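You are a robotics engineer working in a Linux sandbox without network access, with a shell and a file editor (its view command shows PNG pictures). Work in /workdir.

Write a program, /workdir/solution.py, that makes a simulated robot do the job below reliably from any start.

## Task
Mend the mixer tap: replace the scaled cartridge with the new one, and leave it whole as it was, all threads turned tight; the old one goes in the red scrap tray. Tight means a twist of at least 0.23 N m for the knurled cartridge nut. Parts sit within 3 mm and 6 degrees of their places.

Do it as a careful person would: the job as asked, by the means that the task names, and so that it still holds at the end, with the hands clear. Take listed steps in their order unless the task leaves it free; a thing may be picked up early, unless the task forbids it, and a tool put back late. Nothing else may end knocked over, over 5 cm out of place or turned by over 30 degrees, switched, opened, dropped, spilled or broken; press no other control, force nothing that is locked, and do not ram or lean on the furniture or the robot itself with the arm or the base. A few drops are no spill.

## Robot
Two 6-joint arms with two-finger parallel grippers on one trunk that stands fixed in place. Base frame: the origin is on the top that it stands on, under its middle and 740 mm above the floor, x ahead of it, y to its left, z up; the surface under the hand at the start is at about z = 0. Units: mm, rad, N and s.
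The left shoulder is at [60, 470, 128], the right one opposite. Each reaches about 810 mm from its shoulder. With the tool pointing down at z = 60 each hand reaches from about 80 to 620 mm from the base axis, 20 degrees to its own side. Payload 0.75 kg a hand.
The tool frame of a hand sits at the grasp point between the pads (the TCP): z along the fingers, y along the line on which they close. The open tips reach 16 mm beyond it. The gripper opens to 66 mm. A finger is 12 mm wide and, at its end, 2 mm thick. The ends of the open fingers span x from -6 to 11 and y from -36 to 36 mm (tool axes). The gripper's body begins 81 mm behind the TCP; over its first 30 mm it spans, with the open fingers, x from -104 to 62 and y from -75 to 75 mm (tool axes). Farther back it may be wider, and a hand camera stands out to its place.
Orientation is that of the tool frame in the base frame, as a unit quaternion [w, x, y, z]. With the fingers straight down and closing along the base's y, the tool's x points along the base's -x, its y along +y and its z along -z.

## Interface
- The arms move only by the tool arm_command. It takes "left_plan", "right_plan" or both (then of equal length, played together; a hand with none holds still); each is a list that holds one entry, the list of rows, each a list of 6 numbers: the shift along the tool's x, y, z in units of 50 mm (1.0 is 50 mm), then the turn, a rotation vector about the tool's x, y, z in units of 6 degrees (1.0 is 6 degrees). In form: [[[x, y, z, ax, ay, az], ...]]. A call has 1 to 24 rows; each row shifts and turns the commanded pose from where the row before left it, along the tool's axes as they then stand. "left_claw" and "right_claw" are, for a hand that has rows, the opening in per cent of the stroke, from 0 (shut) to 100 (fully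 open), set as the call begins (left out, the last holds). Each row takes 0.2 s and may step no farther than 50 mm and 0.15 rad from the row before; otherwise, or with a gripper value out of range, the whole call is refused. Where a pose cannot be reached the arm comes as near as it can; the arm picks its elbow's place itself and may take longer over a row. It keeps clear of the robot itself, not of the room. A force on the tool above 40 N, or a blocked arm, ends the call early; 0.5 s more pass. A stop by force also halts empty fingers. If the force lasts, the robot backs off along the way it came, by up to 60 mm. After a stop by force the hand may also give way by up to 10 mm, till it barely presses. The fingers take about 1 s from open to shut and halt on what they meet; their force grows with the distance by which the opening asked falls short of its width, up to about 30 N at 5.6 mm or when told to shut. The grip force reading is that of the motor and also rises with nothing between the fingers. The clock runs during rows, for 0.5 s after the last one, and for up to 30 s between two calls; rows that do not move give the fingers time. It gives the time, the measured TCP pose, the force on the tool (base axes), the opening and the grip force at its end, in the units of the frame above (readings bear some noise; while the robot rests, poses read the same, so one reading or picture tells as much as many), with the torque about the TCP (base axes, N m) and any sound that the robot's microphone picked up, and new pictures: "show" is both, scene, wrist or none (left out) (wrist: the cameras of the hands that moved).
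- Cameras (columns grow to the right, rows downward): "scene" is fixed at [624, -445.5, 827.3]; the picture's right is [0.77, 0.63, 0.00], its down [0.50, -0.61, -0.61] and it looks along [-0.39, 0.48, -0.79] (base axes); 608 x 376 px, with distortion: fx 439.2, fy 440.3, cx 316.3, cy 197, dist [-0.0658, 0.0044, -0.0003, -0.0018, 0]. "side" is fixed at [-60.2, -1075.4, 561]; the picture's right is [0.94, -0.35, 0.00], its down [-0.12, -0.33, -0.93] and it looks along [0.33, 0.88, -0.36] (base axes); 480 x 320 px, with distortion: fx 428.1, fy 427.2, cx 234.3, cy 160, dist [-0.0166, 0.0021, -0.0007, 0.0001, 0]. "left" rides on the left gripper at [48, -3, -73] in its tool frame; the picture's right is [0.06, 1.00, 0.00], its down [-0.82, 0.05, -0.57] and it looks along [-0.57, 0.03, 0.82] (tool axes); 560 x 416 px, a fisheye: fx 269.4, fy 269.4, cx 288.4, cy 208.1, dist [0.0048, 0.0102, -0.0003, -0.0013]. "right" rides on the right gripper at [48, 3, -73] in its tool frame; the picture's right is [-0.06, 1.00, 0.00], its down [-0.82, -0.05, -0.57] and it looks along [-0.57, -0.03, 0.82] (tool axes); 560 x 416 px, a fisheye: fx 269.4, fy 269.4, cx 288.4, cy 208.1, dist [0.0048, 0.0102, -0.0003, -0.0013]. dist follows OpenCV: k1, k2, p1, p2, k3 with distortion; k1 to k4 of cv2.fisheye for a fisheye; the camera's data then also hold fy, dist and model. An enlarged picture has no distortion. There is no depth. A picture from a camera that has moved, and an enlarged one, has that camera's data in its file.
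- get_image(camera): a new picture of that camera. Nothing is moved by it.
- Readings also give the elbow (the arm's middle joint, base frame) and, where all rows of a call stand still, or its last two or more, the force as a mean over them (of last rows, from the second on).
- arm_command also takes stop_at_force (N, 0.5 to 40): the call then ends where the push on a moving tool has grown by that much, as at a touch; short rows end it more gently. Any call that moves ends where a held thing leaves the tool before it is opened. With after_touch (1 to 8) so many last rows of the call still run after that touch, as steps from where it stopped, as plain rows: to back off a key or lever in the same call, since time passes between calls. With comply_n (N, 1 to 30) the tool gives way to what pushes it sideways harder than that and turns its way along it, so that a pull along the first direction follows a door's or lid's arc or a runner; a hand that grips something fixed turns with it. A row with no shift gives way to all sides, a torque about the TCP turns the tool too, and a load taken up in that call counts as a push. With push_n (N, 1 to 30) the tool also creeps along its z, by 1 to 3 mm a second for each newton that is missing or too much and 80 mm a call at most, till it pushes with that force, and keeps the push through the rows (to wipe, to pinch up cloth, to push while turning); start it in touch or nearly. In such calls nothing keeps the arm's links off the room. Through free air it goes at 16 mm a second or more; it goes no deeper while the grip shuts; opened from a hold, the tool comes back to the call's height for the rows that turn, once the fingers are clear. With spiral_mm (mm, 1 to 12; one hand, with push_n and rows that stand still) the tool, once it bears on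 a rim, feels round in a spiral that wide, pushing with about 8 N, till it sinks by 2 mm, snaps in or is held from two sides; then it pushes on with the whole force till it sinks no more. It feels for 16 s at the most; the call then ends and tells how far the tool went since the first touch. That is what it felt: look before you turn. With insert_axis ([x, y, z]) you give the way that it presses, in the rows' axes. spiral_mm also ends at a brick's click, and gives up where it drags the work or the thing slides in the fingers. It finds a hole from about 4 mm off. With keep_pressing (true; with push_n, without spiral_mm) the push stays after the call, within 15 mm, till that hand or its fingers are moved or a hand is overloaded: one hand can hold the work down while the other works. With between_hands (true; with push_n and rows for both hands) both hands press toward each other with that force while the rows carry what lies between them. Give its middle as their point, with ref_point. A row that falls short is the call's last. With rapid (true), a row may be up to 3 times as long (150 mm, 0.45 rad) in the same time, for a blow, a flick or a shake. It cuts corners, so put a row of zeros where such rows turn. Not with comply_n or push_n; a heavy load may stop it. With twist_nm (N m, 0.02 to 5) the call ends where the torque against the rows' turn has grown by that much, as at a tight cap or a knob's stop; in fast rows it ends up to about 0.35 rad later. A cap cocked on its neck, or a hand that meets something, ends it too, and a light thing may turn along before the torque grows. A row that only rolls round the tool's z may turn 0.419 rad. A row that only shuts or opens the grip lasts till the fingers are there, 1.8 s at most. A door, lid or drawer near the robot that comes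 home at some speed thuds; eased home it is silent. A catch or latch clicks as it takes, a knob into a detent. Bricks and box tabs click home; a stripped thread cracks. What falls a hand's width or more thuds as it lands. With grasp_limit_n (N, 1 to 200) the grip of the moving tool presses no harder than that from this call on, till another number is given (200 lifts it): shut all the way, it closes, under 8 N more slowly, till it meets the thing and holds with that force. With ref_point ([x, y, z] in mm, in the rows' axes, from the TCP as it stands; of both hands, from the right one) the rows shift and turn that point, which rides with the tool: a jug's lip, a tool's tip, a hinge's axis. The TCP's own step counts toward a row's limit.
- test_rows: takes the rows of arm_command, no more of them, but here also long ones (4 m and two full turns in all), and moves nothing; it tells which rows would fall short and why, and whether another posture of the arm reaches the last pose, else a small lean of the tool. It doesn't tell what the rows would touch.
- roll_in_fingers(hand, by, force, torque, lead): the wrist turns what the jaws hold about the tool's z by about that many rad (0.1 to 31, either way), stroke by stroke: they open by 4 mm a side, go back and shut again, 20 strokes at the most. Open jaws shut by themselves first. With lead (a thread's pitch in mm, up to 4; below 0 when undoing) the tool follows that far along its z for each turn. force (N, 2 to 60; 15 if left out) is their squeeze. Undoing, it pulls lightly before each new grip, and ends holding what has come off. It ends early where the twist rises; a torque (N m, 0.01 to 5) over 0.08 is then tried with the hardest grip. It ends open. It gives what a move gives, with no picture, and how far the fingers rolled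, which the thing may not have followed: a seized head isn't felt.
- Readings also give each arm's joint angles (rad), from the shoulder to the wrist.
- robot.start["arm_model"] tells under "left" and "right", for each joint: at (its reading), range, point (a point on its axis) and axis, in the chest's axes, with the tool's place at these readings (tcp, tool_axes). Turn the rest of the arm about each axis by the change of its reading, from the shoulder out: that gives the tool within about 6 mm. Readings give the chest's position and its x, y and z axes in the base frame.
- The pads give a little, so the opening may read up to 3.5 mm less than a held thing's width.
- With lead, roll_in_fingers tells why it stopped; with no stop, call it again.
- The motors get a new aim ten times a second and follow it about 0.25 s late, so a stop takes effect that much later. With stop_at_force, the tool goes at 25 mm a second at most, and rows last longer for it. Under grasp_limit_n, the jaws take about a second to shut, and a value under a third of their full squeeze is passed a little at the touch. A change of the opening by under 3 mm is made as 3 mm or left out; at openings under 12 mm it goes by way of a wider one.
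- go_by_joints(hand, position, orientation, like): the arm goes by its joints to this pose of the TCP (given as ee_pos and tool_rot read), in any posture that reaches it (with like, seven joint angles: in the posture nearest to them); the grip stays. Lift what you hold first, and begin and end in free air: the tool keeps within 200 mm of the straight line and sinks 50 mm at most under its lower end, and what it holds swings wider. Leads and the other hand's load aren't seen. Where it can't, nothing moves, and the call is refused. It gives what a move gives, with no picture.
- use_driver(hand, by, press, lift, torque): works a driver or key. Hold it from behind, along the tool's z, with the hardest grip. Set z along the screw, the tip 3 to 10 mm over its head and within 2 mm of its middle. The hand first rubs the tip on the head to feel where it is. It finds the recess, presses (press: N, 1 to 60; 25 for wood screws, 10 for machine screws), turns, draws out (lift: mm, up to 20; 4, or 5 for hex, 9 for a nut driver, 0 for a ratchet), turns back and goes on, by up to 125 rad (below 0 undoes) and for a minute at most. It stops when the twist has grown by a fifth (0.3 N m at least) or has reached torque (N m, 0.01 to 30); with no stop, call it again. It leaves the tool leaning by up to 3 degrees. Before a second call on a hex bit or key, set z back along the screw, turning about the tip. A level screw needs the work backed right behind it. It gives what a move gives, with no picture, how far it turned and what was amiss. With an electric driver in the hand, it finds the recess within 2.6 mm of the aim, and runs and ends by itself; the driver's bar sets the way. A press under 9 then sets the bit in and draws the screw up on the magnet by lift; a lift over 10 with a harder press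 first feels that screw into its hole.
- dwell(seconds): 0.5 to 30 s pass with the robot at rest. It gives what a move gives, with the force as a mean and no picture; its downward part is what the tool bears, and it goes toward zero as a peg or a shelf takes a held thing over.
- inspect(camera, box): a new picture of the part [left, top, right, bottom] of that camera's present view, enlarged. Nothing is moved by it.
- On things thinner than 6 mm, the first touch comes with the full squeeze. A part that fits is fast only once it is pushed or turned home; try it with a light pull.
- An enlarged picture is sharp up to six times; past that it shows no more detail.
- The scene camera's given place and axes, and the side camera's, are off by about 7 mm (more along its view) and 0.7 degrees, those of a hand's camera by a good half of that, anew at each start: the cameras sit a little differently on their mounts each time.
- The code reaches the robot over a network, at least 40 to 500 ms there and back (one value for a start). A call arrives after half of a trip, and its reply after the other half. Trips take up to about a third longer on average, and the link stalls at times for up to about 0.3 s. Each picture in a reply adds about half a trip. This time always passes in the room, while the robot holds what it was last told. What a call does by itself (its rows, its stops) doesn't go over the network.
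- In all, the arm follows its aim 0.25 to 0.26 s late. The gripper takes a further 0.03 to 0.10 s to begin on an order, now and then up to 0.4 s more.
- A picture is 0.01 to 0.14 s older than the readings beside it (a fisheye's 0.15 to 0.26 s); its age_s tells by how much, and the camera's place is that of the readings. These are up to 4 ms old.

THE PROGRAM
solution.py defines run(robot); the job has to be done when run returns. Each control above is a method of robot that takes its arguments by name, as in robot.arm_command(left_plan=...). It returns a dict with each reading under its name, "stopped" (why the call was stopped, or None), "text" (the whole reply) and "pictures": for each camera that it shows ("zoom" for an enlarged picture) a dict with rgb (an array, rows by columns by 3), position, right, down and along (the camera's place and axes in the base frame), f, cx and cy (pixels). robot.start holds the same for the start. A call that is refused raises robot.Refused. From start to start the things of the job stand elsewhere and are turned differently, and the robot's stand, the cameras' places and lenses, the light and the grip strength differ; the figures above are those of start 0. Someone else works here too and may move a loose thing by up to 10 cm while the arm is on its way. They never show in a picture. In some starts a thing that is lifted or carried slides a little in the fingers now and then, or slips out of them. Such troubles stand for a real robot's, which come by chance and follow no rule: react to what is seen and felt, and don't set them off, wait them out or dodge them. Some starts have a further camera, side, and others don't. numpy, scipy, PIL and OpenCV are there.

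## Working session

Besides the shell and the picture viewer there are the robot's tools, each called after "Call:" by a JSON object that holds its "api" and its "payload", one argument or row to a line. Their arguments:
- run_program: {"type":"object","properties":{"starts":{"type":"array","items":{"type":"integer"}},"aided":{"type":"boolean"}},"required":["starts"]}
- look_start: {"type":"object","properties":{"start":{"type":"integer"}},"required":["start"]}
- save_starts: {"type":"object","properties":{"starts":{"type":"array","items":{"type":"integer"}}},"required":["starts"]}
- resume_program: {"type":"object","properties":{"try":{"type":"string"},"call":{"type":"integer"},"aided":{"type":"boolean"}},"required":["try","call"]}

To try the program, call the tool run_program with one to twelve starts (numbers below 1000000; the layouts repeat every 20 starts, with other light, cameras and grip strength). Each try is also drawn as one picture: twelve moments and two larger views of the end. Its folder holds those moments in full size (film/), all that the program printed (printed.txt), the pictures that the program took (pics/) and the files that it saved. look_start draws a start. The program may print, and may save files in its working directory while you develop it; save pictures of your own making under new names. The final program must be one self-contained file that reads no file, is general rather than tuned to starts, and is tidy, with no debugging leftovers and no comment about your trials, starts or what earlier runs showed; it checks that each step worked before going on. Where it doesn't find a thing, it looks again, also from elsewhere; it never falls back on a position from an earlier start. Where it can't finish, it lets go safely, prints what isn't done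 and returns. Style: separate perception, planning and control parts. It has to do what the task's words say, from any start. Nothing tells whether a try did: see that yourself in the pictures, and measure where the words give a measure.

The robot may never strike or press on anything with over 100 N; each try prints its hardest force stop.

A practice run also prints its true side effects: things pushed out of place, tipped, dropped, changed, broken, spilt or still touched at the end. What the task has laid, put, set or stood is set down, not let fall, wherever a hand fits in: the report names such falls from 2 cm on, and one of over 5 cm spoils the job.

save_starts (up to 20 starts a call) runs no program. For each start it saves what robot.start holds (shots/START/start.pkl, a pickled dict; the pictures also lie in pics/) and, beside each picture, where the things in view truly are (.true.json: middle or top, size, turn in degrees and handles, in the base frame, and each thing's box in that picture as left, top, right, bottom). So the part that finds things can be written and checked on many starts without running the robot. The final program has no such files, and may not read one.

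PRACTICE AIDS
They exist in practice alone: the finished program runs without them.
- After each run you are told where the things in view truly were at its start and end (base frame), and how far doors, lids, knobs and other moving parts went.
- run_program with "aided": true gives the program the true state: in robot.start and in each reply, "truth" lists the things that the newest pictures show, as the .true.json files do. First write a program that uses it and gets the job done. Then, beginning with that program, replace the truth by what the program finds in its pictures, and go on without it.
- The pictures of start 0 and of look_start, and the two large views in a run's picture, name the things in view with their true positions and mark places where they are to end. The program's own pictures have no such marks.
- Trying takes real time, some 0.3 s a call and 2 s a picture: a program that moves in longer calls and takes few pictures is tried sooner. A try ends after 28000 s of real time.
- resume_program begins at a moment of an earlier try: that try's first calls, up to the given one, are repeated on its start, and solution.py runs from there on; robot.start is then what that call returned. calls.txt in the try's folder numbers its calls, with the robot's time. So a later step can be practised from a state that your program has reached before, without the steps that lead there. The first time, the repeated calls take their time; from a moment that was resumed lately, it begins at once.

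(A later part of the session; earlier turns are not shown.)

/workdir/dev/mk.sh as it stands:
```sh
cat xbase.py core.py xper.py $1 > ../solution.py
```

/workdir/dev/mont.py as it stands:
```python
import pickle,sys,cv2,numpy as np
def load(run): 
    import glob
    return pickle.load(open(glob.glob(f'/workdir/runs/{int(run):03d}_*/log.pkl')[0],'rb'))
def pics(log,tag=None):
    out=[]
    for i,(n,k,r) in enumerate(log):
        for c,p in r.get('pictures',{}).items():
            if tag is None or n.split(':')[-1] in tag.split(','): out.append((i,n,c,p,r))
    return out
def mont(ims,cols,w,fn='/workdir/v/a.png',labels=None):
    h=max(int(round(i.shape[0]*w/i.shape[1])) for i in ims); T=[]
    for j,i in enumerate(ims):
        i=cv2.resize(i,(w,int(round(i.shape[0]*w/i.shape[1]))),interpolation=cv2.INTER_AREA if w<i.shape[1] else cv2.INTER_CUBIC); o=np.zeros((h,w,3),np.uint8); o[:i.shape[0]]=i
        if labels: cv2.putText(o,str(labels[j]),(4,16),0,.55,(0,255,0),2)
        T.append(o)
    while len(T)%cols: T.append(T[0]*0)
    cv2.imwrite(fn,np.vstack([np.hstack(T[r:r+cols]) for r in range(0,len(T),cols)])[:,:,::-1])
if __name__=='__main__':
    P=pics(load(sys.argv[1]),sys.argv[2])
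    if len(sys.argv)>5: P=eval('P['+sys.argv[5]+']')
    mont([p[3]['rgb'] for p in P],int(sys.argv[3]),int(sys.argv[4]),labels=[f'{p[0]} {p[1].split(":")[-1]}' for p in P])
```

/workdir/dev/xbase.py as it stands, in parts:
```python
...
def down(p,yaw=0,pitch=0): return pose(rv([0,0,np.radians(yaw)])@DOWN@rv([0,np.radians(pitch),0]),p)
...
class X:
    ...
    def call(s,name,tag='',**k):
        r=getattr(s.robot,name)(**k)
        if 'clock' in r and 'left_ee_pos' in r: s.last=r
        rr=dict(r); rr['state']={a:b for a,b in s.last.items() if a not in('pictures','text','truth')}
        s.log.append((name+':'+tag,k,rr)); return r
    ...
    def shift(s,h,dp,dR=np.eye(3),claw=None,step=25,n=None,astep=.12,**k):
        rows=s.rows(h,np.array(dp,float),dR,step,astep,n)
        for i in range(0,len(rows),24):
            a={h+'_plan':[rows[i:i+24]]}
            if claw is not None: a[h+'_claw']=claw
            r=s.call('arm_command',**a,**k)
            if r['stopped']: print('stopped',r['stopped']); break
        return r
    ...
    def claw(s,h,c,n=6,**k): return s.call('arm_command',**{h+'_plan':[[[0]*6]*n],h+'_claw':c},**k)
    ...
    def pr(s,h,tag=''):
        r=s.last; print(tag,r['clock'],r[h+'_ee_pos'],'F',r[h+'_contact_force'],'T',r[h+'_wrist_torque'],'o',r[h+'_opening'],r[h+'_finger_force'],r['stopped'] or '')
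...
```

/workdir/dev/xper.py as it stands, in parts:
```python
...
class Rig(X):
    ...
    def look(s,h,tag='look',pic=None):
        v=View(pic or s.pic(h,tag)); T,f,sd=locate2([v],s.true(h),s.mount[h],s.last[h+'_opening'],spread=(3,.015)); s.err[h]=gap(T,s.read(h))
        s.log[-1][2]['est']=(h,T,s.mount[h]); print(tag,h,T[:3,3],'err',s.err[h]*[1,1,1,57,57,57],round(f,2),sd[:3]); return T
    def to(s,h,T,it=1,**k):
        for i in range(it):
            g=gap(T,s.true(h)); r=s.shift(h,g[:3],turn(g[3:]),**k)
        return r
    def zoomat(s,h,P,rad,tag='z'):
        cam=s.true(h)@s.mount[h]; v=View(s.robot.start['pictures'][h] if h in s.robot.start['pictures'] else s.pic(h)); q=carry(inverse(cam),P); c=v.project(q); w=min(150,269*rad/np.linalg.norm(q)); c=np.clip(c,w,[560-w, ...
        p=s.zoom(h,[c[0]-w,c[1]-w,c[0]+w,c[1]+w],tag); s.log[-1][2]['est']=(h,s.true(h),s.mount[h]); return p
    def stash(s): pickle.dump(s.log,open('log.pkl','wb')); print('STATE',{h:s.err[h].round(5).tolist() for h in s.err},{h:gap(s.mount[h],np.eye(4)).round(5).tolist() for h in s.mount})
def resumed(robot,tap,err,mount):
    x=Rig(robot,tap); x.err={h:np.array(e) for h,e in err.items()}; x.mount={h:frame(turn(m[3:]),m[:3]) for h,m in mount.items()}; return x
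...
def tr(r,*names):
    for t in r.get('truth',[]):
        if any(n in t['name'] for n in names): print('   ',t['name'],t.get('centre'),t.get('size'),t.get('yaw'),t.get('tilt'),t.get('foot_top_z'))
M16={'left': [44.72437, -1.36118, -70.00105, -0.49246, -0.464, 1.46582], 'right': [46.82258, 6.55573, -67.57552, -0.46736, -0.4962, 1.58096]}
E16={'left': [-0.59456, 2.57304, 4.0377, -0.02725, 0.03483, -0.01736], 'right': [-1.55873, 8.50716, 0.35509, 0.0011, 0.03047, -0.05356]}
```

Call:
{"api": "resume_program", "payload": {
  "try": "006_start16",
  "call": 36,
  "aided": true
}}

```text
start 16: the program ran to its end; ended at 70 s after 36 calls; force stops 0; side effects: mixer cover is still touched; picture: runs/007_start16/film.png
truly, at the start (base frame, mm): new cartridge middle [317.0, 202.0, 38.0], turned -78.0 degrees; cartridge cover middle [320.0, 30.0, 124.0], turned -90.0 degrees; mixer lever middle [291.0, 30.0, 156.0], turned -90.0 degrees; mixer scrap top [255.0, -175.0, 13.0], turned -90.0 degrees; basin mixer tap middle [292.0, 30.0, 63.0], turned -90.0 degrees; red scrap tray middle [255.0, -175.0, 20.0], turned -90.0 degrees; grey work board middle [310.0, 30.0, 11.0], turned -90.0 degrees; tap leaflet middle [591.0, 32.0, 133.0], turned -90.0 degrees
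truly, at the end (base frame, mm): new cartridge middle [317.0, 202.0, 38.0], turned -78.0 degrees; cartridge cover middle [320.0, 29.0, 138.0], turned -90.0 degrees; knurled cartridge nut middle [320.0, 30.0, 121.0], turned -90.0 degrees; mixer lever middle [236.0, 310.0, 20.0], turned -90.0 degrees; scaled cartridge middle [320.0, 30.0, 130.0], turned -90.0 degrees; mixer scrap top [255.0, -175.0, 13.0], turned -90.0 degrees; basin mixer tap middle [292.0, 30.0, 63.0], turned -90.0 degrees; grey work board middle [310.0, 30.0, 11.0], turned -90.0 degrees; red scrap tray middle [255.0, -175.0, 20.0], turned -90.0 degrees; tap leaflet middle [591.0, 32.0, 133.0], turned -90.0 degrees
look left [-54.4  277.87  83.28] err [-1.3  -0.03  1.98 -1.7   1.64  0.78] 1.0 [2.74 1.02 2.22]
look left [-55.17 281.48  37.86] err [-1.27  0.38  2.26 -1.53  1.43  1.09] 1.0 [2.84 1.05 1.96]
 40.7 [266.1, 311.3, 33.9] F [-0.9, 0.6, 2.9] T [0.24, 0.24, 0.02] o 39.3 32.0 
 41.6 [267.2, 310.4, 32.7] F [0.6, -0.4, 5.1] T [0.2, 0.26, 0.03] o 39.3 32.2 
 42.6 [267.0, 310.2, 29.9] F [1.6, 0.4, 4.8] T [0.23, 0.26, 0.01] o 39.3 31.8 
 43.5 [267.2, 310.3, 29.1] F [-0.3, 0.8, 8.8] T [0.35, 0.4, 0.11] o 39.3 32.4 
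 44.5 [267.4, 310.2, 28.6] F [-2.3, 2.1, 19.9] T [0.26, 0.36, 0.0] o 39.3 31.6 
 45.4 [267.7, 310.3, 27.1] F [-4.0, 4.5, 22.6] T [0.23, 0.38, 0.07] o 39.3 32.2 
    mixer lever [236.0, 310.0, 20.0] [40.0, 98.0, 22.0] -90.0 0 [9.0, 31.0]
look left [  5.25   3.32 209.36] err [-1.55  2.32  4.26 -1.54  1.79 -0.97] 0.94 [0.43 0.16 0.18]
look left [  3.01  -0.45 160.12] err [-0.39  2.15  4.22 -1.56  2.34 -0.7 ] 0.91 [1.12 0.16 0.2 ]
look left [  3.41  -1.02 141.81] err [-0.39  2.08  4.41 -1.56  2.55 -0.47] 0.92 [3.   0.15 0.18]
cover 64.6 [324.1, 26.9, 138.1] F [-2.4, 4.5, 0.4] T [-0.02, 0.0, -0.04] o 46.9 31.9 
 65.9 [324.1, 26.8, 139.9] F [-6.8, 11.7, -4.5] T [-0.29, -0.18, -0.04] o 46.9 31.4 
 66.9 [324.0, 26.8, 142.4] F [-6.1, 10.9, -4.8] T [-0.28, -0.17, -0.03] o 46.9 31.6 
 67.8 [324.0, 26.9, 145.9] F [-6.3, 11.6, -6.1] T [-0.28, -0.17, 0.0] o 46.9 31.9 
 68.8 [324.0, 26.7, 148.9] F [-6.6, 12.7, -5.0] T [-0.27, -0.18, -0.03] o 46.9 31.8 
 69.7 [324.0, 26.9, 151.5] F [-7.1, 12.8, -5.6] T [-0.3, -0.15, 0.01] o 46.9 31.9 
    cartridge cover [320.0, 29.0, 138.0] [48.0, 48.0, 34.0] -90.0 0 [121.0, 155.0]
    knurled cartridge nut [320.0, 30.0, 121.0] [41.0, 40.0, 26.0] -90.0 0 [108.0, 134.0]
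STATE {'left': [-0.39278, 2.08265, 4.41276, -0.02732, 0.04476, -0.00829], 'right': [-1.55873, 8.50716, 0.35509, 0.0011, 0.03047, -0.05356]} {'left': [44.72437, -1.36118, -70.00105, -0.49246, -0.464, 1.46582], 'right': [46.82258, 6.55573, -67.57552, -0.46736, -0.4962, 1.58096]}
```

```bash
cd /workdir/dev; cat > e4.py <<'EOF'
def run(robot):
    x=resumed(robot,[320,30],E16,M16); h='left'
    try:
        x.zoomat('right',[0,0,135],45)
        x.to(h,down([2.5,0,215])); x.zoomat('right',[0,0,150],55); x.zoomat(h,[0,0,200],45)
        x.to(h,down([-90,130,215]));  x.to(h,down([-90,130,60])); x.look(h); x.zoomat(h,[-90,130,45],45)
        r=x.shift(h,[0,0,-22],stop_at_force=8); x.pr(h)
        x.claw(h,100); x.shift(h,[0,0,50]); x.zoomat(h,[-90,130,30],50); tr(x.log[-1][2],'cover')
        x.to(h,down([-90,130,200])); x.to(h,down([0,0,200],-60),claw=100); x.look(h); x.zoomat(h,[0,0,130],40)
        x.to(h,down([0,0,165],-60),it=2); x.look(h); x.zoomat(h,[0,0,130],40)
        x.to(h,down([0,0,131],-60),it=2); x.look(h); x.claw(h,0); x.pr(h,'nut');x.zoomat(h,[0,0,125],40); x.zoomat('right',[0,0,125],45)
        for k in range(3):
            r=x.call('roll_in_fingers',hand=h,by=-6.28,lead=-1.5,force=20); x.pr(h); print([l for l in r['text'].split('\n') if ':' not in l or not l.startswith(('left_','right_','chest','clock'))])
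            x.zoomat('right',[0,0,125],45); tr(x.log[-1][2],'nut')
    finally: x.stash()
EOF
sh mk.sh e4.py; sed -i "s/print('STATE'.*$/pass/" xper.py; sh mk.sh e4.py; tail -1 ../runs/007*/calls.txt
```

```text
72 70.0 s inspect
```

Call:
{"api": "resume_program", "payload": {
  "try": "007_start16",
  "call": 72,
  "aided": true
}}

```text
start 16: the program ran to its end; ended at 192 s after 32 calls; force stops 0; side effects: mixer nut is still touched; picture: runs/008_start16/film.png
truly, at the start (base frame, mm): new cartridge middle [317.0, 202.0, 38.0], turned -78.0 degrees; cartridge cover middle [320.0, 30.0, 124.0], turned -90.0 degrees; mixer lever middle [291.0, 30.0, 156.0], turned -90.0 degrees; mixer scrap top [255.0, -175.0, 13.0], turned -90.0 degrees; basin mixer tap middle [292.0, 30.0, 63.0], turned -90.0 degrees; red scrap tray middle [255.0, -175.0, 20.0], turned -90.0 degrees; grey work board middle [310.0, 30.0, 11.0], turned -90.0 degrees; tap leaflet middle [591.0, 32.0, 133.0], turned -90.0 degrees
truly, at the end (base frame, mm): new cartridge middle [317.0, 202.0, 38.0], turned -78.0 degrees; cartridge cover middle [223.0, 156.0, 26.0], turned -88.0 degrees; knurled cartridge nut middle [320.0, 30.0, 122.0], turned 61.0 degrees; mixer lever middle [237.0, 310.0, 20.0], turned -89.0 degrees; scaled cartridge middle [320.0, 30.0, 130.0], turned -90.0 degrees; mixer scrap top [255.0, -175.0, 13.0], turned -90.0 degrees; basin mixer tap middle [292.0, 30.0, 63.0], turned -90.0 degrees; grey work board middle [310.0, 30.0, 11.0], turned -90.0 degrees; red scrap tray middle [255.0, -175.0, 20.0], turned -90.0 degrees; tap leaflet middle [591.0, 32.0, 133.0], turned -90.0 degrees
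look left [-95.98 126.65  64.96] err [-3.28  1.25  3.16 -1.44  1.83  0.44] 0.99 [0.46 2.11 1.43]
 79.3 [227.5, 154.9, 42.0] F [-0.5, 0.2, 11.0] T [0.56, 0.24, 0.12] o 46.9 31.6 
    cartridge cover [223.0, 156.0, 26.0] [48.0, 48.0, 34.0] -88.0 0 [9.0, 43.0]
look left [  1.31   1.04 211.25] err [-0.59  2.24  5.55 -1.4   2.24 -0.81] 0.97 [0.46 0.27 0.32]
look left [ -1.47  -0.42 162.13] err [-0.87  2.38  4.73 -1.29  2.35 -0.53] 0.97 [0.29 0.19 0.29]
look left [ -1.14   0.07 127.95] err [-1.14  2.47  4.25 -1.36  2.3  -0.36] 0.98 [0.23 0.16 0.28]
nut 97.0 [321.1, 28.3, 121.8] F [-0.4, 1.7, 2.3] T [-0.08, 0.17, -0.07] o 39.6 32.3 
 134.4 [321.4, 27.0, 122.0] F [5.3, -11.8, 6.6] T [0.45, 0.17, -0.01] o 39.6 17.1 the arm has no room for the strokes
['fingers rolled: -2.67', 'strokes: 5', 'stopped: the arm has no room for the strokes']
    knurled cartridge nut [320.0, 30.0, 122.0] [41.0, 40.0, 26.0] 61.0 0 [109.0, 135.0]
 159.7 [321.5, 27.4, 121.3] F [4.1, -8.1, 2.3] T [0.42, 0.06, -0.01] o 39.6 18.4 the arm has no room for the strokes
['fingers rolled: -0.052', 'strokes: 3', 'stopped: the arm has no room for the strokes']
    knurled cartridge nut [320.0, 30.0, 122.0] [41.0, 40.0, 26.0] 61.0 0 [109.0, 135.0]
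 191.1 [321.4, 28.3, 122.3] F [-5.2, 7.3, 0.9] T [-0.35, -0.11, -0.03] o 39.6 17.8 the arm has no room for the strokes
['fingers rolled: -0.035', 'strokes: 3', 'stopped: the arm has no room for the strokes']
    knurled cartridge nut [320.0, 30.0, 122.0] [41.0, 40.0, 26.0] 61.0 0 [109.0, 135.0]
```

```bash
cd /workdir/dev; python3 -c "
from mont import *
P=pics(load(7),'z')[1:4]+pics(load(8),'z'); mont([p[3]['rgb'] for p in P],5,380,labels=[p[0] for p in P])"
```

```text
(no output)
```

View /workdir/v/a.png

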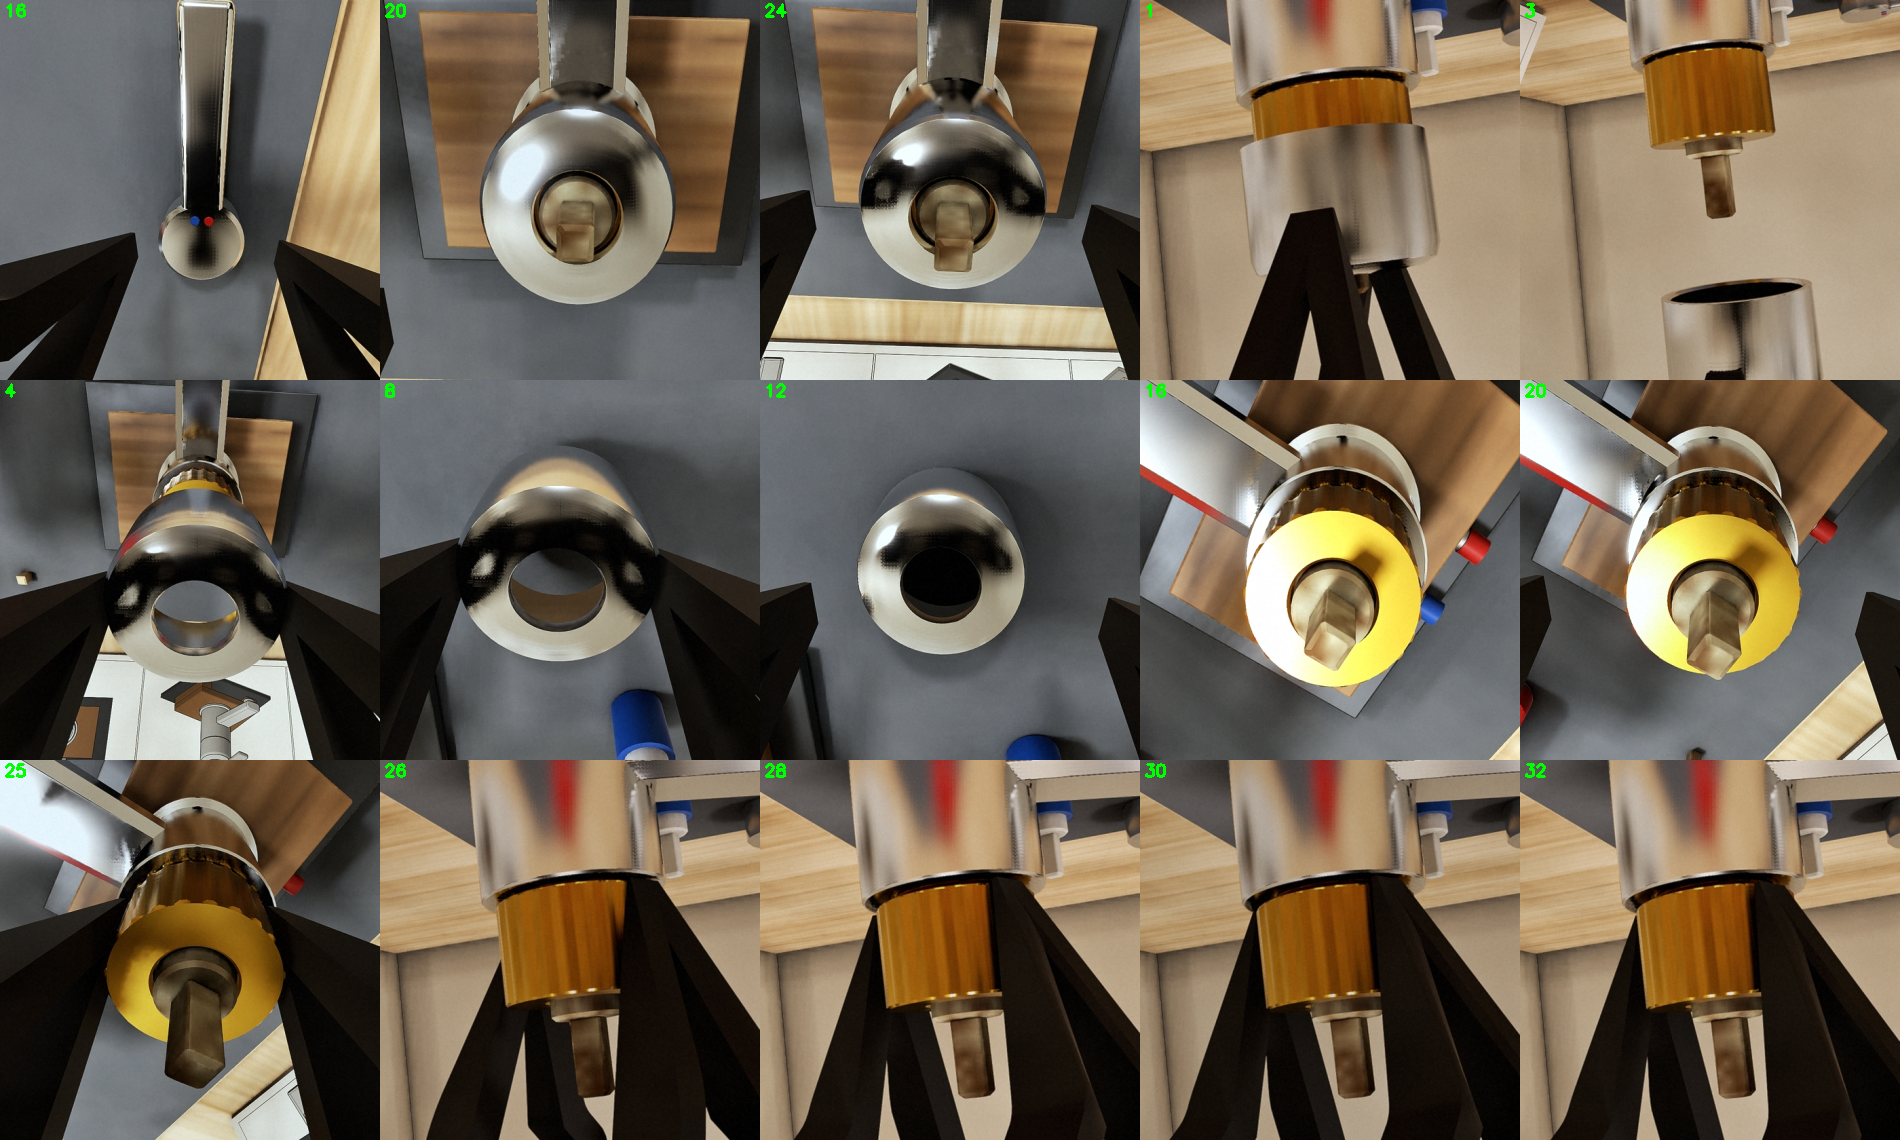

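```bash
cd /workdir/dev; cat >> xper.py <<'EOF'
def extra(r): return [l for l in r['text'].split('\n') if not l.startswith(('left_','right_','chest','clock','left joints','right joints'))]
EOF
cat > e5.py <<'EOF'
def run(robot):
    x=resumed(robot,[320,30],E16,M16); h='left'
    try:
        x.claw(h,85)
        x.to('right',down([-50,-200,150],75,-55)); x.look('right')
        x.to(h,down([0,0,133],-60),it=1); x.look(h); x.pr(h)
        for k in range(7):
            r=x.call('roll_in_fingers',hand=h,by=-3.14,lead=-1.5,force=20); x.pr(h); print(extra(r))
            x.zoomat('right',[0,0,125],45); tr(x.log[-1][2],'nut')
            if 'off' in r['text']: break
        print(r.keys())
    finally: x.stash()
EOF
sh mk.sh e5.py; grep -n roll ../runs/008*/calls.txt
```

```text
99:99 134.4 s roll_in_fingers
101:101 159.7 s roll_in_fingers
103:103 191.1 s roll_in_fingers
```

Call:
{"api": "resume_program", "payload": {
  "try": "008_start16",
  "call": 98,
  "aided": true
}}

```text
start 16: the program ran to its end; ended at 324 s after 19 calls; force stops 0; side effects: mixer worn is still touched; picture: runs/009_start16/film.png
truly, at the start (base frame, mm): new cartridge middle [317.0, 202.0, 38.0], turned -78.0 degrees; cartridge cover middle [320.0, 30.0, 124.0], turned -90.0 degrees; mixer lever middle [291.0, 30.0, 156.0], turned -90.0 degrees; mixer scrap top [255.0, -175.0, 13.0], turned -90.0 degrees; basin mixer tap middle [292.0, 30.0, 63.0], turned -90.0 degrees; red scrap tray middle [255.0, -175.0, 20.0], turned -90.0 degrees; grey work board middle [310.0, 30.0, 11.0], turned -90.0 degrees; tap leaflet middle [591.0, 32.0, 133.0], turned -90.0 degrees
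truly, at the end (base frame, mm): new cartridge middle [317.0, 202.0, 38.0], turned -78.0 degrees; cartridge cover middle [222.0, 157.0, 26.0], turned -95.0 degrees; knurled cartridge nut middle [320.0, 30.0, 122.0], turned -130.0 degrees; mixer lever middle [237.0, 310.0, 20.0], turned -89.0 degrees; scaled cartridge middle [321.0, 30.0, 130.0], turned -76.0 degrees; mixer scrap top [255.0, -175.0, 13.0], turned -90.0 degrees; basin mixer tap middle [292.0, 30.0, 63.0], turned -90.0 degrees; red scrap tray middle [255.0, -175.0, 20.0], turned -90.0 degrees; grey work board middle [310.0, 30.0, 11.0], turned -90.0 degrees; tap leaflet middle [591.0, 32.0, 133.0], turned -90.0 degrees
rokes
['fingers rolled: -2.67', 'strokes: 5', 'stopped: the arm has no room for the strokes']
    knurled cartridge nut [320.0, 30.0, 122.0] [41.0, 40.0, 26.0] 60.0 0 [109.0, 135.0]
 166.4 [321.8, 27.5, 128.3] F [8.4, -15.3, 7.0] T [0.33, 0.17, -0.03] o 39.9 17.4 the arm has no room for the strokes
['fingers rolled: -0.052', 'strokes: 3', 'stopped: the arm has no room for the strokes']
    knurled cartridge nut [320.0, 30.0, 122.0] [41.0, 40.0, 26.0] 61.0 0 [109.0, 135.0]
 192.6 [321.5, 28.1, 128.0] F [3.8, -7.3, 3.2] T [0.4, 0.07, 0.0] o 39.6 18.0 the arm has no room for the strokes
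['fingers rolled: -0.052', 'strokes: 3', 'stopped: the arm has no room for the strokes']
    knurled cartridge nut [320.0, 30.0, 122.0] [41.0, 40.0, 26.0] 61.0 0 [109.0, 135.0]
 219.0 [321.6, 28.4, 128.3] F [2.1, -3.7, 1.3] T [0.22, 0.08, -0.04] o 40.3 17.8 the arm has no room for the strokes
['fingers rolled: -0.052', 'strokes: 3', 'stopped: the arm has no room for the strokes']
    knurled cartridge nut [320.0, 30.0, 122.0] [41.0, 40.0, 26.0] 61.0 0 [109.0, 135.0]
 276.8 [321.9, 27.2, 163.0] F [-5.7, 11.0, -5.6] T [-0.35, -0.11, -0.03] o 65.3 0.0 the force on the tool changed by as much as was asked; the commanded pose is now the measured one
['stopped: the force on the tool changed by as much as was asked; the commanded pose is now the measured one', 'fingers rolled: -3.002', 'strokes: 3']
    knurled cartridge nut [320.0, 30.0, 122.0] [41.0, 40.0, 26.0] -130.0 0 [109.0, 135.0]
 300.6 [322.9, 28.2, 162.9] F [1.3, -4.3, 1.8] T [0.12, -0.16, -0.01] o 6.9 24.5 the arm has no room for the strokes
['fingers rolled: -0.052', 'strokes: 3', 'stopped: the arm has no room for the strokes']
    knurled cartridge nut [320.0, 30.0, 122.0] [41.0, 40.0, 26.0] -130.0 0 [109.0, 135.0]
 323.7 [322.9, 27.9, 163.8] F [7.4, -12.9, 7.9] T [0.34, 0.14, 0.03] o 6.9 26.9 the arm has no room for the strokes
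['fingers rolled: -0.052', 'strokes: 3', 'stopped: the arm has no room for the strokes']
    knurled cartridge nut [320.0, 30.0, 122.0] [41.0, 40.0, 26.0] -130.0 0 [109.0, 135.0]
dict_keys(['stopped', 'text', 'clock', 'left_ee_pos', 'left_tool_rot', 'left_contact_force', 'left_wrist_torque', 'left_opening', 'left_finger_force', 'left_joint angles', 'left_elbow', 'right_ee_pos', 'right_tool_rot', 'right_contact_force', 'right_wrist_torque', 'right_opening', 'right_finger_force', 'right_joint angles', 'right_elbow', 'chest position', 'chest axes', 'fingers rolled', 'strokes', 'truth', 'pictures'])
```

```bash
cd /workdir/dev; python3 -c "
from mont import *
L=load(9)
for n,k,r in L:
    if 'roll' in n: print(r['left_joint angles'],r['left_ee_pos'],r['left_opening'],r['fingers rolled'])
L=load(8)
for n,k,r in L[-10:]:
    if 'left_ee_pos' in r: print(n,r['left_joint angles'],r['left_ee_pos'],r['left_opening'])
print(r.get('text'))
print([l for l in L[-10][2]['text'].split('\n') if 'allow' in l])
"; ls ../runs/009*/film
```

```text
[1.052, 0.595, 0.0, 1.025, -0.038, 1.538, 3.058] [321.6, 27.4, 128.9] 39.6 -2.67
[1.051, 0.597, 0.0, 1.025, -0.035, 1.538, 2.894] [321.8, 27.5, 128.3] 39.9 -0.052
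[1.045, 0.597, 0.0, 1.025, -0.024, 1.541, 3.06] [321.5, 28.1, 128.0] 39.6 -0.052
[1.042, 0.602, 0.0, 1.016, -0.017, 1.55, 2.89] [321.6, 28.4, 128.3] 40.3 -0.052
[1.044, 0.602, 0.0, 0.895, -0.016, 1.662, 3.058] [321.9, 27.2, 163.0] 65.3 -3.002
[1.037, 0.6, 0.0, 0.901, -0.007, 1.66, 3.06] [322.9, 28.2, 162.9] 6.9 -0.052
[1.038, 0.6, 0.0, 0.899, -0.01, 1.662, 2.892] [322.9, 27.9, 163.8] 6.9 -0.052
arm_command: [1.058, 0.583, 0.0, 1.07, -0.052, 1.494, 0.023] [321.1, 28.3, 121.8] 39.6
roll_in_fingers: [1.056, 0.592, 0.0, 1.052, -0.049, 1.504, 3.061] [321.4, 27.0, 122.0] 39.6
roll_in_fingers: [1.051, 0.592, 0.0, 1.056, -0.035, 1.503, 3.06] [321.5, 27.4, 121.3] 39.6
roll_in_fingers: [1.045, 0.592, 0.0, 1.051, -0.021, 1.511, 3.058] [321.4, 28.3, 122.3] 39.6
4.39 times; it has an f, cx and cy of its own
[]
00_70s.png
01_77s.png
02_82s.png
03_94s.png
04_99s.png
05_139s.png
06_166s.png
07_193s.png
08_219s.png
09_301s.png
10_324s.png
11_324s.png
```

View /workdir/runs/009_start16/film.png

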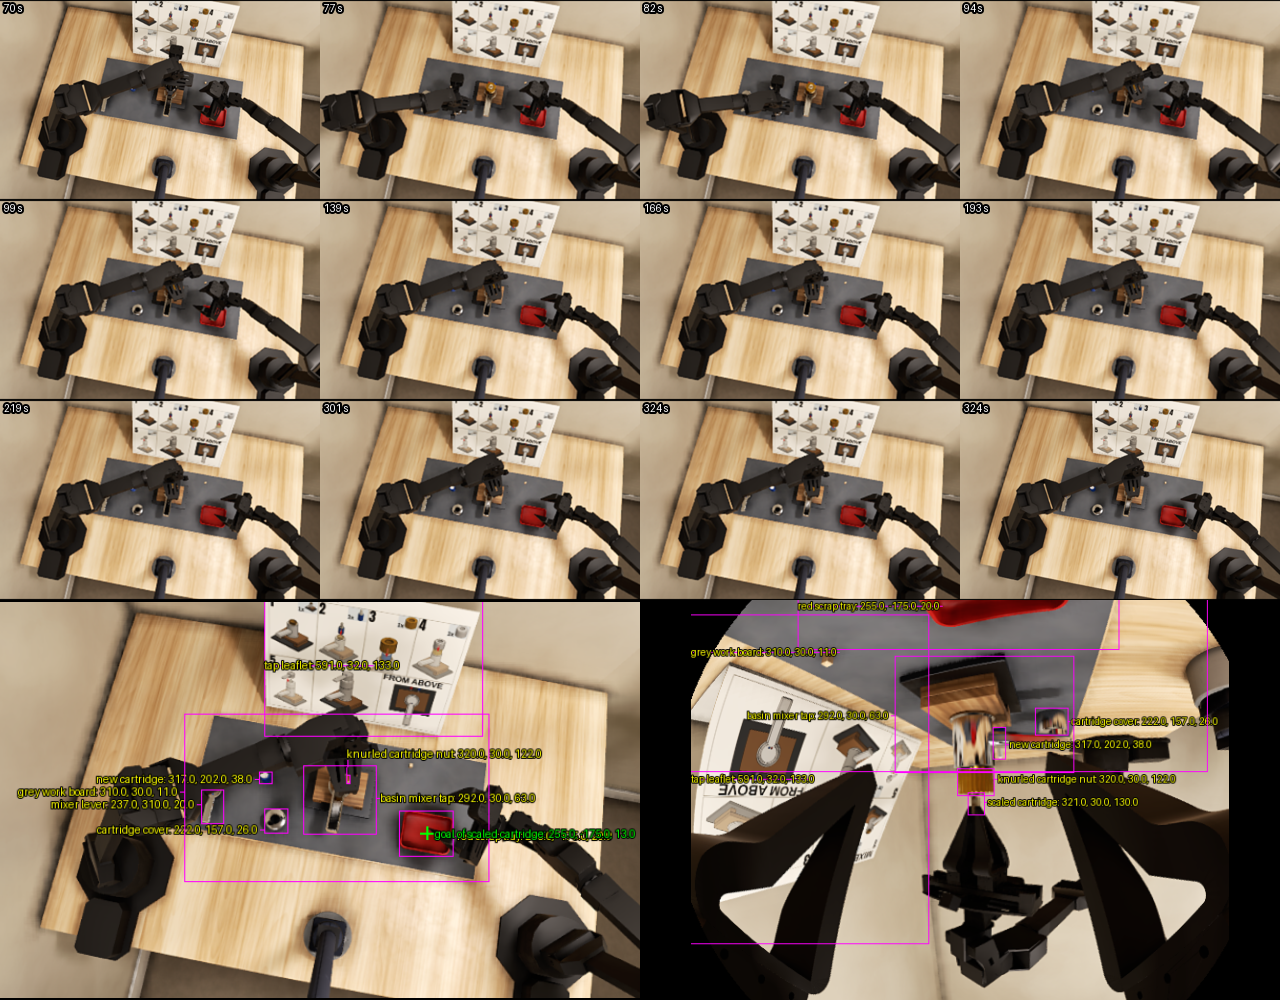

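```bash
cd /workdir/dev; cat >> xper.py <<'EOF'
def roll(x,h,ang,dz=0,pace=.3,**k):
    n=int(np.ceil(abs(ang)/pace)); return x.call('arm_command',**{h+'_plan':[[[0,0,-dz/50/n,0,0,ang/n/np.radians(6)]]*n]},**k)
def q6(x,h): return x.last[h+'_joint angles'][6]
EOF
cat > e6.py <<'EOF'
def run(robot):
    x=resumed(robot,[320,30],E16,M16); h='left'
    try:
        x.claw(h,85)
        x.to('right',down([-40,-150,150],75,-55)); x.look('right')
        x.to(h,down([0,0,133],-60),it=1); x.pr(h)
        for k in range(5):
            x.claw(h,78); roll(x,h,q6(x,h)+2.7,pace=.4); x.claw(h,0); x.pr(h)
            for j in range(3):
                r=roll(x,h,-1.8,.43); x.pr(h,str(q6(x,h))); 
            x.zoomat('right',[0,0,125],35); tr(x.log[-1][2],'nut','scaled')
            x.shift(h,[0,0,5]); x.pr(h,'pull'); x.shift(h,[0,0,-5]); x.pr(h,'back')
    finally: x.stash()
EOF
sh mk.sh e6.py
```

```text
(no output)
```

Call:
{"api": "resume_program", "payload": {
  "try": "008_start16",
  "call": 98,
  "aided": true
}}

```text
start 16: the program ran to its end; ended at 183 s after 49 calls; force stops 0; side effects: mixer nut is still touched; picture: runs/010_start16/film.png
truly, at the start (base frame, mm): new cartridge middle [317.0, 202.0, 38.0], turned -78.0 degrees; cartridge cover middle [320.0, 30.0, 124.0], turned -90.0 degrees; mixer lever middle [291.0, 30.0, 156.0], turned -90.0 degrees; mixer scrap top [255.0, -175.0, 13.0], turned -90.0 degrees; basin mixer tap middle [292.0, 30.0, 63.0], turned -90.0 degrees; red scrap tray middle [255.0, -175.0, 20.0], turned -90.0 degrees; grey work board middle [310.0, 30.0, 11.0], turned -90.0 degrees; tap leaflet middle [591.0, 32.0, 133.0], turned -90.0 degrees
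truly, at the end (base frame, mm): new cartridge middle [317.0, 202.0, 38.0], turned -78.0 degrees; cartridge cover middle [222.0, 157.0, 26.0], turned -95.0 degrees; knurled cartridge nut middle [319.0, 31.0, 125.0], turned -9.0 degrees; mixer lever middle [237.0, 310.0, 20.0], turned -89.0 degrees; scaled cartridge middle [319.0, 31.0, 130.0], turned -88.0 degrees; mixer scrap top [255.0, -175.0, 13.0], turned -90.0 degrees; basin mixer tap middle [291.0, 30.0, 63.0], turned -88.0 degrees; grey work board middle [310.0, 30.0, 11.0], turned -90.0 degrees; red scrap tray middle [255.0, -175.0, 20.0], turned -90.0 degrees; tap leaflet middle [591.0, 32.0, 133.0], turned -90.0 degrees
, 30.0, 124.0] [41.0, 40.0, 26.0] 169.0 0 [111.0, 137.0]
    scaled cartridge [320.0, 30.0, 130.0] [25.0, 25.0, 58.0] -90.0 0 [101.0, 159.0]
pull 132.1 [321.2, 26.6, 130.2] F [-5.9, 12.2, -9.4] T [-0.48, -0.04, -0.06] o 39.3 32.0 
back 133.1 [321.3, 26.7, 130.1] F [5.1, -6.9, 2.7] T [0.24, 0.54, -0.02] o 39.3 31.3 
 141.0 [322.1, 27.1, 130.7] F [6.9, -10.9, 3.4] T [0.32, 0.24, 0.05] o 39.3 31.8 
-0.908 142.9 [321.9, 28.9, 131.2] F [6.3, -9.6, 5.5] T [0.05, 0.31, -0.05] o 39.3 31.9 
0.888 144.8 [320.3, 28.2, 131.4] F [-2.7, 4.8, -3.2] T [-0.05, 0.29, -0.01] o 39.3 32.3 
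2.686 146.8 [321.4, 26.9, 131.7] F [-6.9, 13.5, -8.3] T [-0.44, 0.1, -0.03] o 39.3 32.0 
    knurled cartridge nut [320.0, 30.0, 125.0] [41.0, 40.0, 26.0] 117.0 0 [112.0, 138.0]
    scaled cartridge [320.0, 30.0, 130.0] [25.0, 25.0, 58.0] -90.0 0 [101.0, 159.0]
pull 148.1 [321.4, 26.9, 131.8] F [-8.1, 14.3, -16.2] T [-0.44, -0.39, -0.04] o 39.3 31.9 
back 149.1 [321.4, 26.9, 131.7] F [4.0, -6.4, -0.2] T [0.3, 0.14, -0.04] o 39.3 31.8 
 157.1 [321.8, 27.4, 131.6] F [0.0, 0.4, -0.7] T [-0.12, -0.03, -0.02] o 39.3 31.7 
-0.908 159.3 [321.6, 28.6, 131.9] F [0.4, 0.5, -0.3] T [-0.1, 0.01, -0.06] o 39.3 32.1 
0.894 161.3 [320.9, 27.7, 132.1] F [-3.5, 6.8, 0.1] T [-0.14, 0.03, 0.01] o 39.3 31.6 
2.7 163.2 [321.2, 27.4, 134.0] F [-4.6, 9.0, -5.7] T [-0.26, -0.04, -0.04] o 39.3 32.0 
    knurled cartridge nut [320.0, 30.0, 128.0] [41.0, 40.0, 26.0] 67.0 2 [114.0, 142.0]
    scaled cartridge [320.0, 30.0, 130.0] [25.0, 25.0, 58.0] -90.0 0 [101.0, 159.0]
pull 164.5 [321.6, 26.7, 139.7] F [-5.7, 9.7, -4.7] T [-0.37, -0.08, -0.03] o 39.3 32.0 
back 165.5 [321.9, 25.9, 137.9] F [4.7, -6.5, 2.9] T [0.34, 0.17, 0.01] o 39.3 31.4 
 173.8 [321.3, 27.7, 133.8] F [-0.7, 3.2, 0.6] T [-0.05, 0.0, 0.04] o 39.3 31.8 
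-1.077 176.1 [347.5, 45.2, 135.4] F [-8.3, 11.5, -3.9] T [-0.31, -0.18, 0.03] o 0.0 24.6 stopped in row 6 (left hand): the held thing left the tool; the commanded pose is now the measured one
0.709 178.0 [349.7, 46.9, 135.5] F [1.8, 0.5, 0.4] T [-0.28, -0.01, -0.06] o 0.0 25.3 
2.513 180.1 [349.0, 45.9, 135.4] F [-1.7, 2.0, -0.8] T [-0.02, -0.11, -0.01] o 0.0 25.0 
    knurled cartridge nut [319.0, 31.0, 125.0] [41.0, 40.0, 26.0] -9.0 0 [112.0, 138.0]
    scaled cartridge [319.0, 31.0, 130.0] [25.0, 25.0, 58.0] -88.0 0 [101.0, 159.0]
pull 181.5 [348.6, 46.5, 136.2] F [-4.4, 6.5, -5.2] T [-0.27, -0.21, -0.04] o 0.0 24.9 
back 182.5 [348.9, 45.5, 135.6] F [6.6, -9.3, 6.3] T [0.25, 0.2, 0.02] o 0.0 24.9
```

```bash
cd /workdir/dev; head -20 ../runs/010*/printed.txt; python3 mont.py 10 z 5 380
```

```text
look right [ -40.67 -146.89  146.72] err [-2.27  8.51 -1.28 -0.12  2.33 -2.84] 0.98 [0.45 3.   0.26]
 101.8 [319.7, 28.5, 127.0] F [-5.7, 8.6, -4.2] T [-0.26, -0.28, -0.04] o 56.4 0.0 
 108.4 [321.2, 28.0, 128.6] F [0.9, 0.2, 1.3] T [0.17, 0.14, -0.01] o 39.3 32.3 
-0.911 110.4 [321.4, 28.0, 128.9] F [-4.6, 8.7, 0.2] T [-0.23, -0.03, -0.08] o 39.3 32.5 
0.887 112.4 [321.3, 28.1, 129.4] F [-2.9, 6.6, -2.5] T [-0.33, -0.17, -0.12] o 39.3 32.4 
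2.688 114.4 [321.3, 28.0, 129.9] F [-7.8, 17.2, -7.1] T [-0.49, 0.0, -0.03] o 39.3 32.1 
    knurled cartridge nut [320.0, 30.0, 122.0] [41.0, 40.0, 26.0] -140.0 0 [109.0, 135.0]
    scaled cartridge [320.0, 30.0, 130.0] [25.0, 25.0, 58.0] -90.0 0 [101.0, 159.0]
pull 115.7 [321.1, 27.8, 130.0] F [-8.6, 15.5, -14.2] T [-0.39, -0.36, -0.04] o 39.3 31.8 
back 116.7 [321.2, 27.9, 130.0] F [2.9, -3.4, 2.0] T [0.35, 0.28, -0.06] o 39.3 32.0 
 124.8 [322.1, 27.1, 129.0] F [3.5, -4.2, -0.4] T [0.16, 0.06, 0.01] o 39.3 32.1 
-0.904 126.9 [321.9, 28.9, 129.2] F [-4.7, 9.5, -0.5] T [-0.25, -0.22, -0.1] o 39.3 32.2 
0.892 128.8 [320.1, 28.3, 129.7] F [-3.1, 5.3, -3.6] T [0.02, 0.19, -0.03] o 39.3 32.3 
2.693 130.8 [321.3, 26.7, 130.1] F [5.6, -8.5, 2.0] T [0.2, 0.6, -0.04] o 39.3 31.7 
    knurled cartridge nut [320.0, 30.0, 124.0] [41.0, 40.0, 26.0] 169.0 0 [111.0, 137.0]
    scaled cartridge [320.0, 30.0, 130.0] [25.0, 25.0, 58.0] -90.0 0 [101.0, 159.0]
pull 132.1 [321.2, 26.6, 130.2] F [-5.9, 12.2, -9.4] T [-0.48, -0.04, -0.06] o 39.3 32.0 
back 133.1 [321.3, 26.7, 130.1] F [5.1, -6.9, 2.7] T [0.24, 0.54, -0.02] o 39.3 31.3 
 141.0 [322.1, 27.1, 130.7] F [6.9, -10.9, 3.4] T [0.32, 0.24, 0.05] o 39.3 31.8 
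-0.908 142.9 [321.9, 28.9, 131.2] F [6.3, -9.6, 5.5] T [0.05, 0.31, -0.05] o 39.3 31.9 
```

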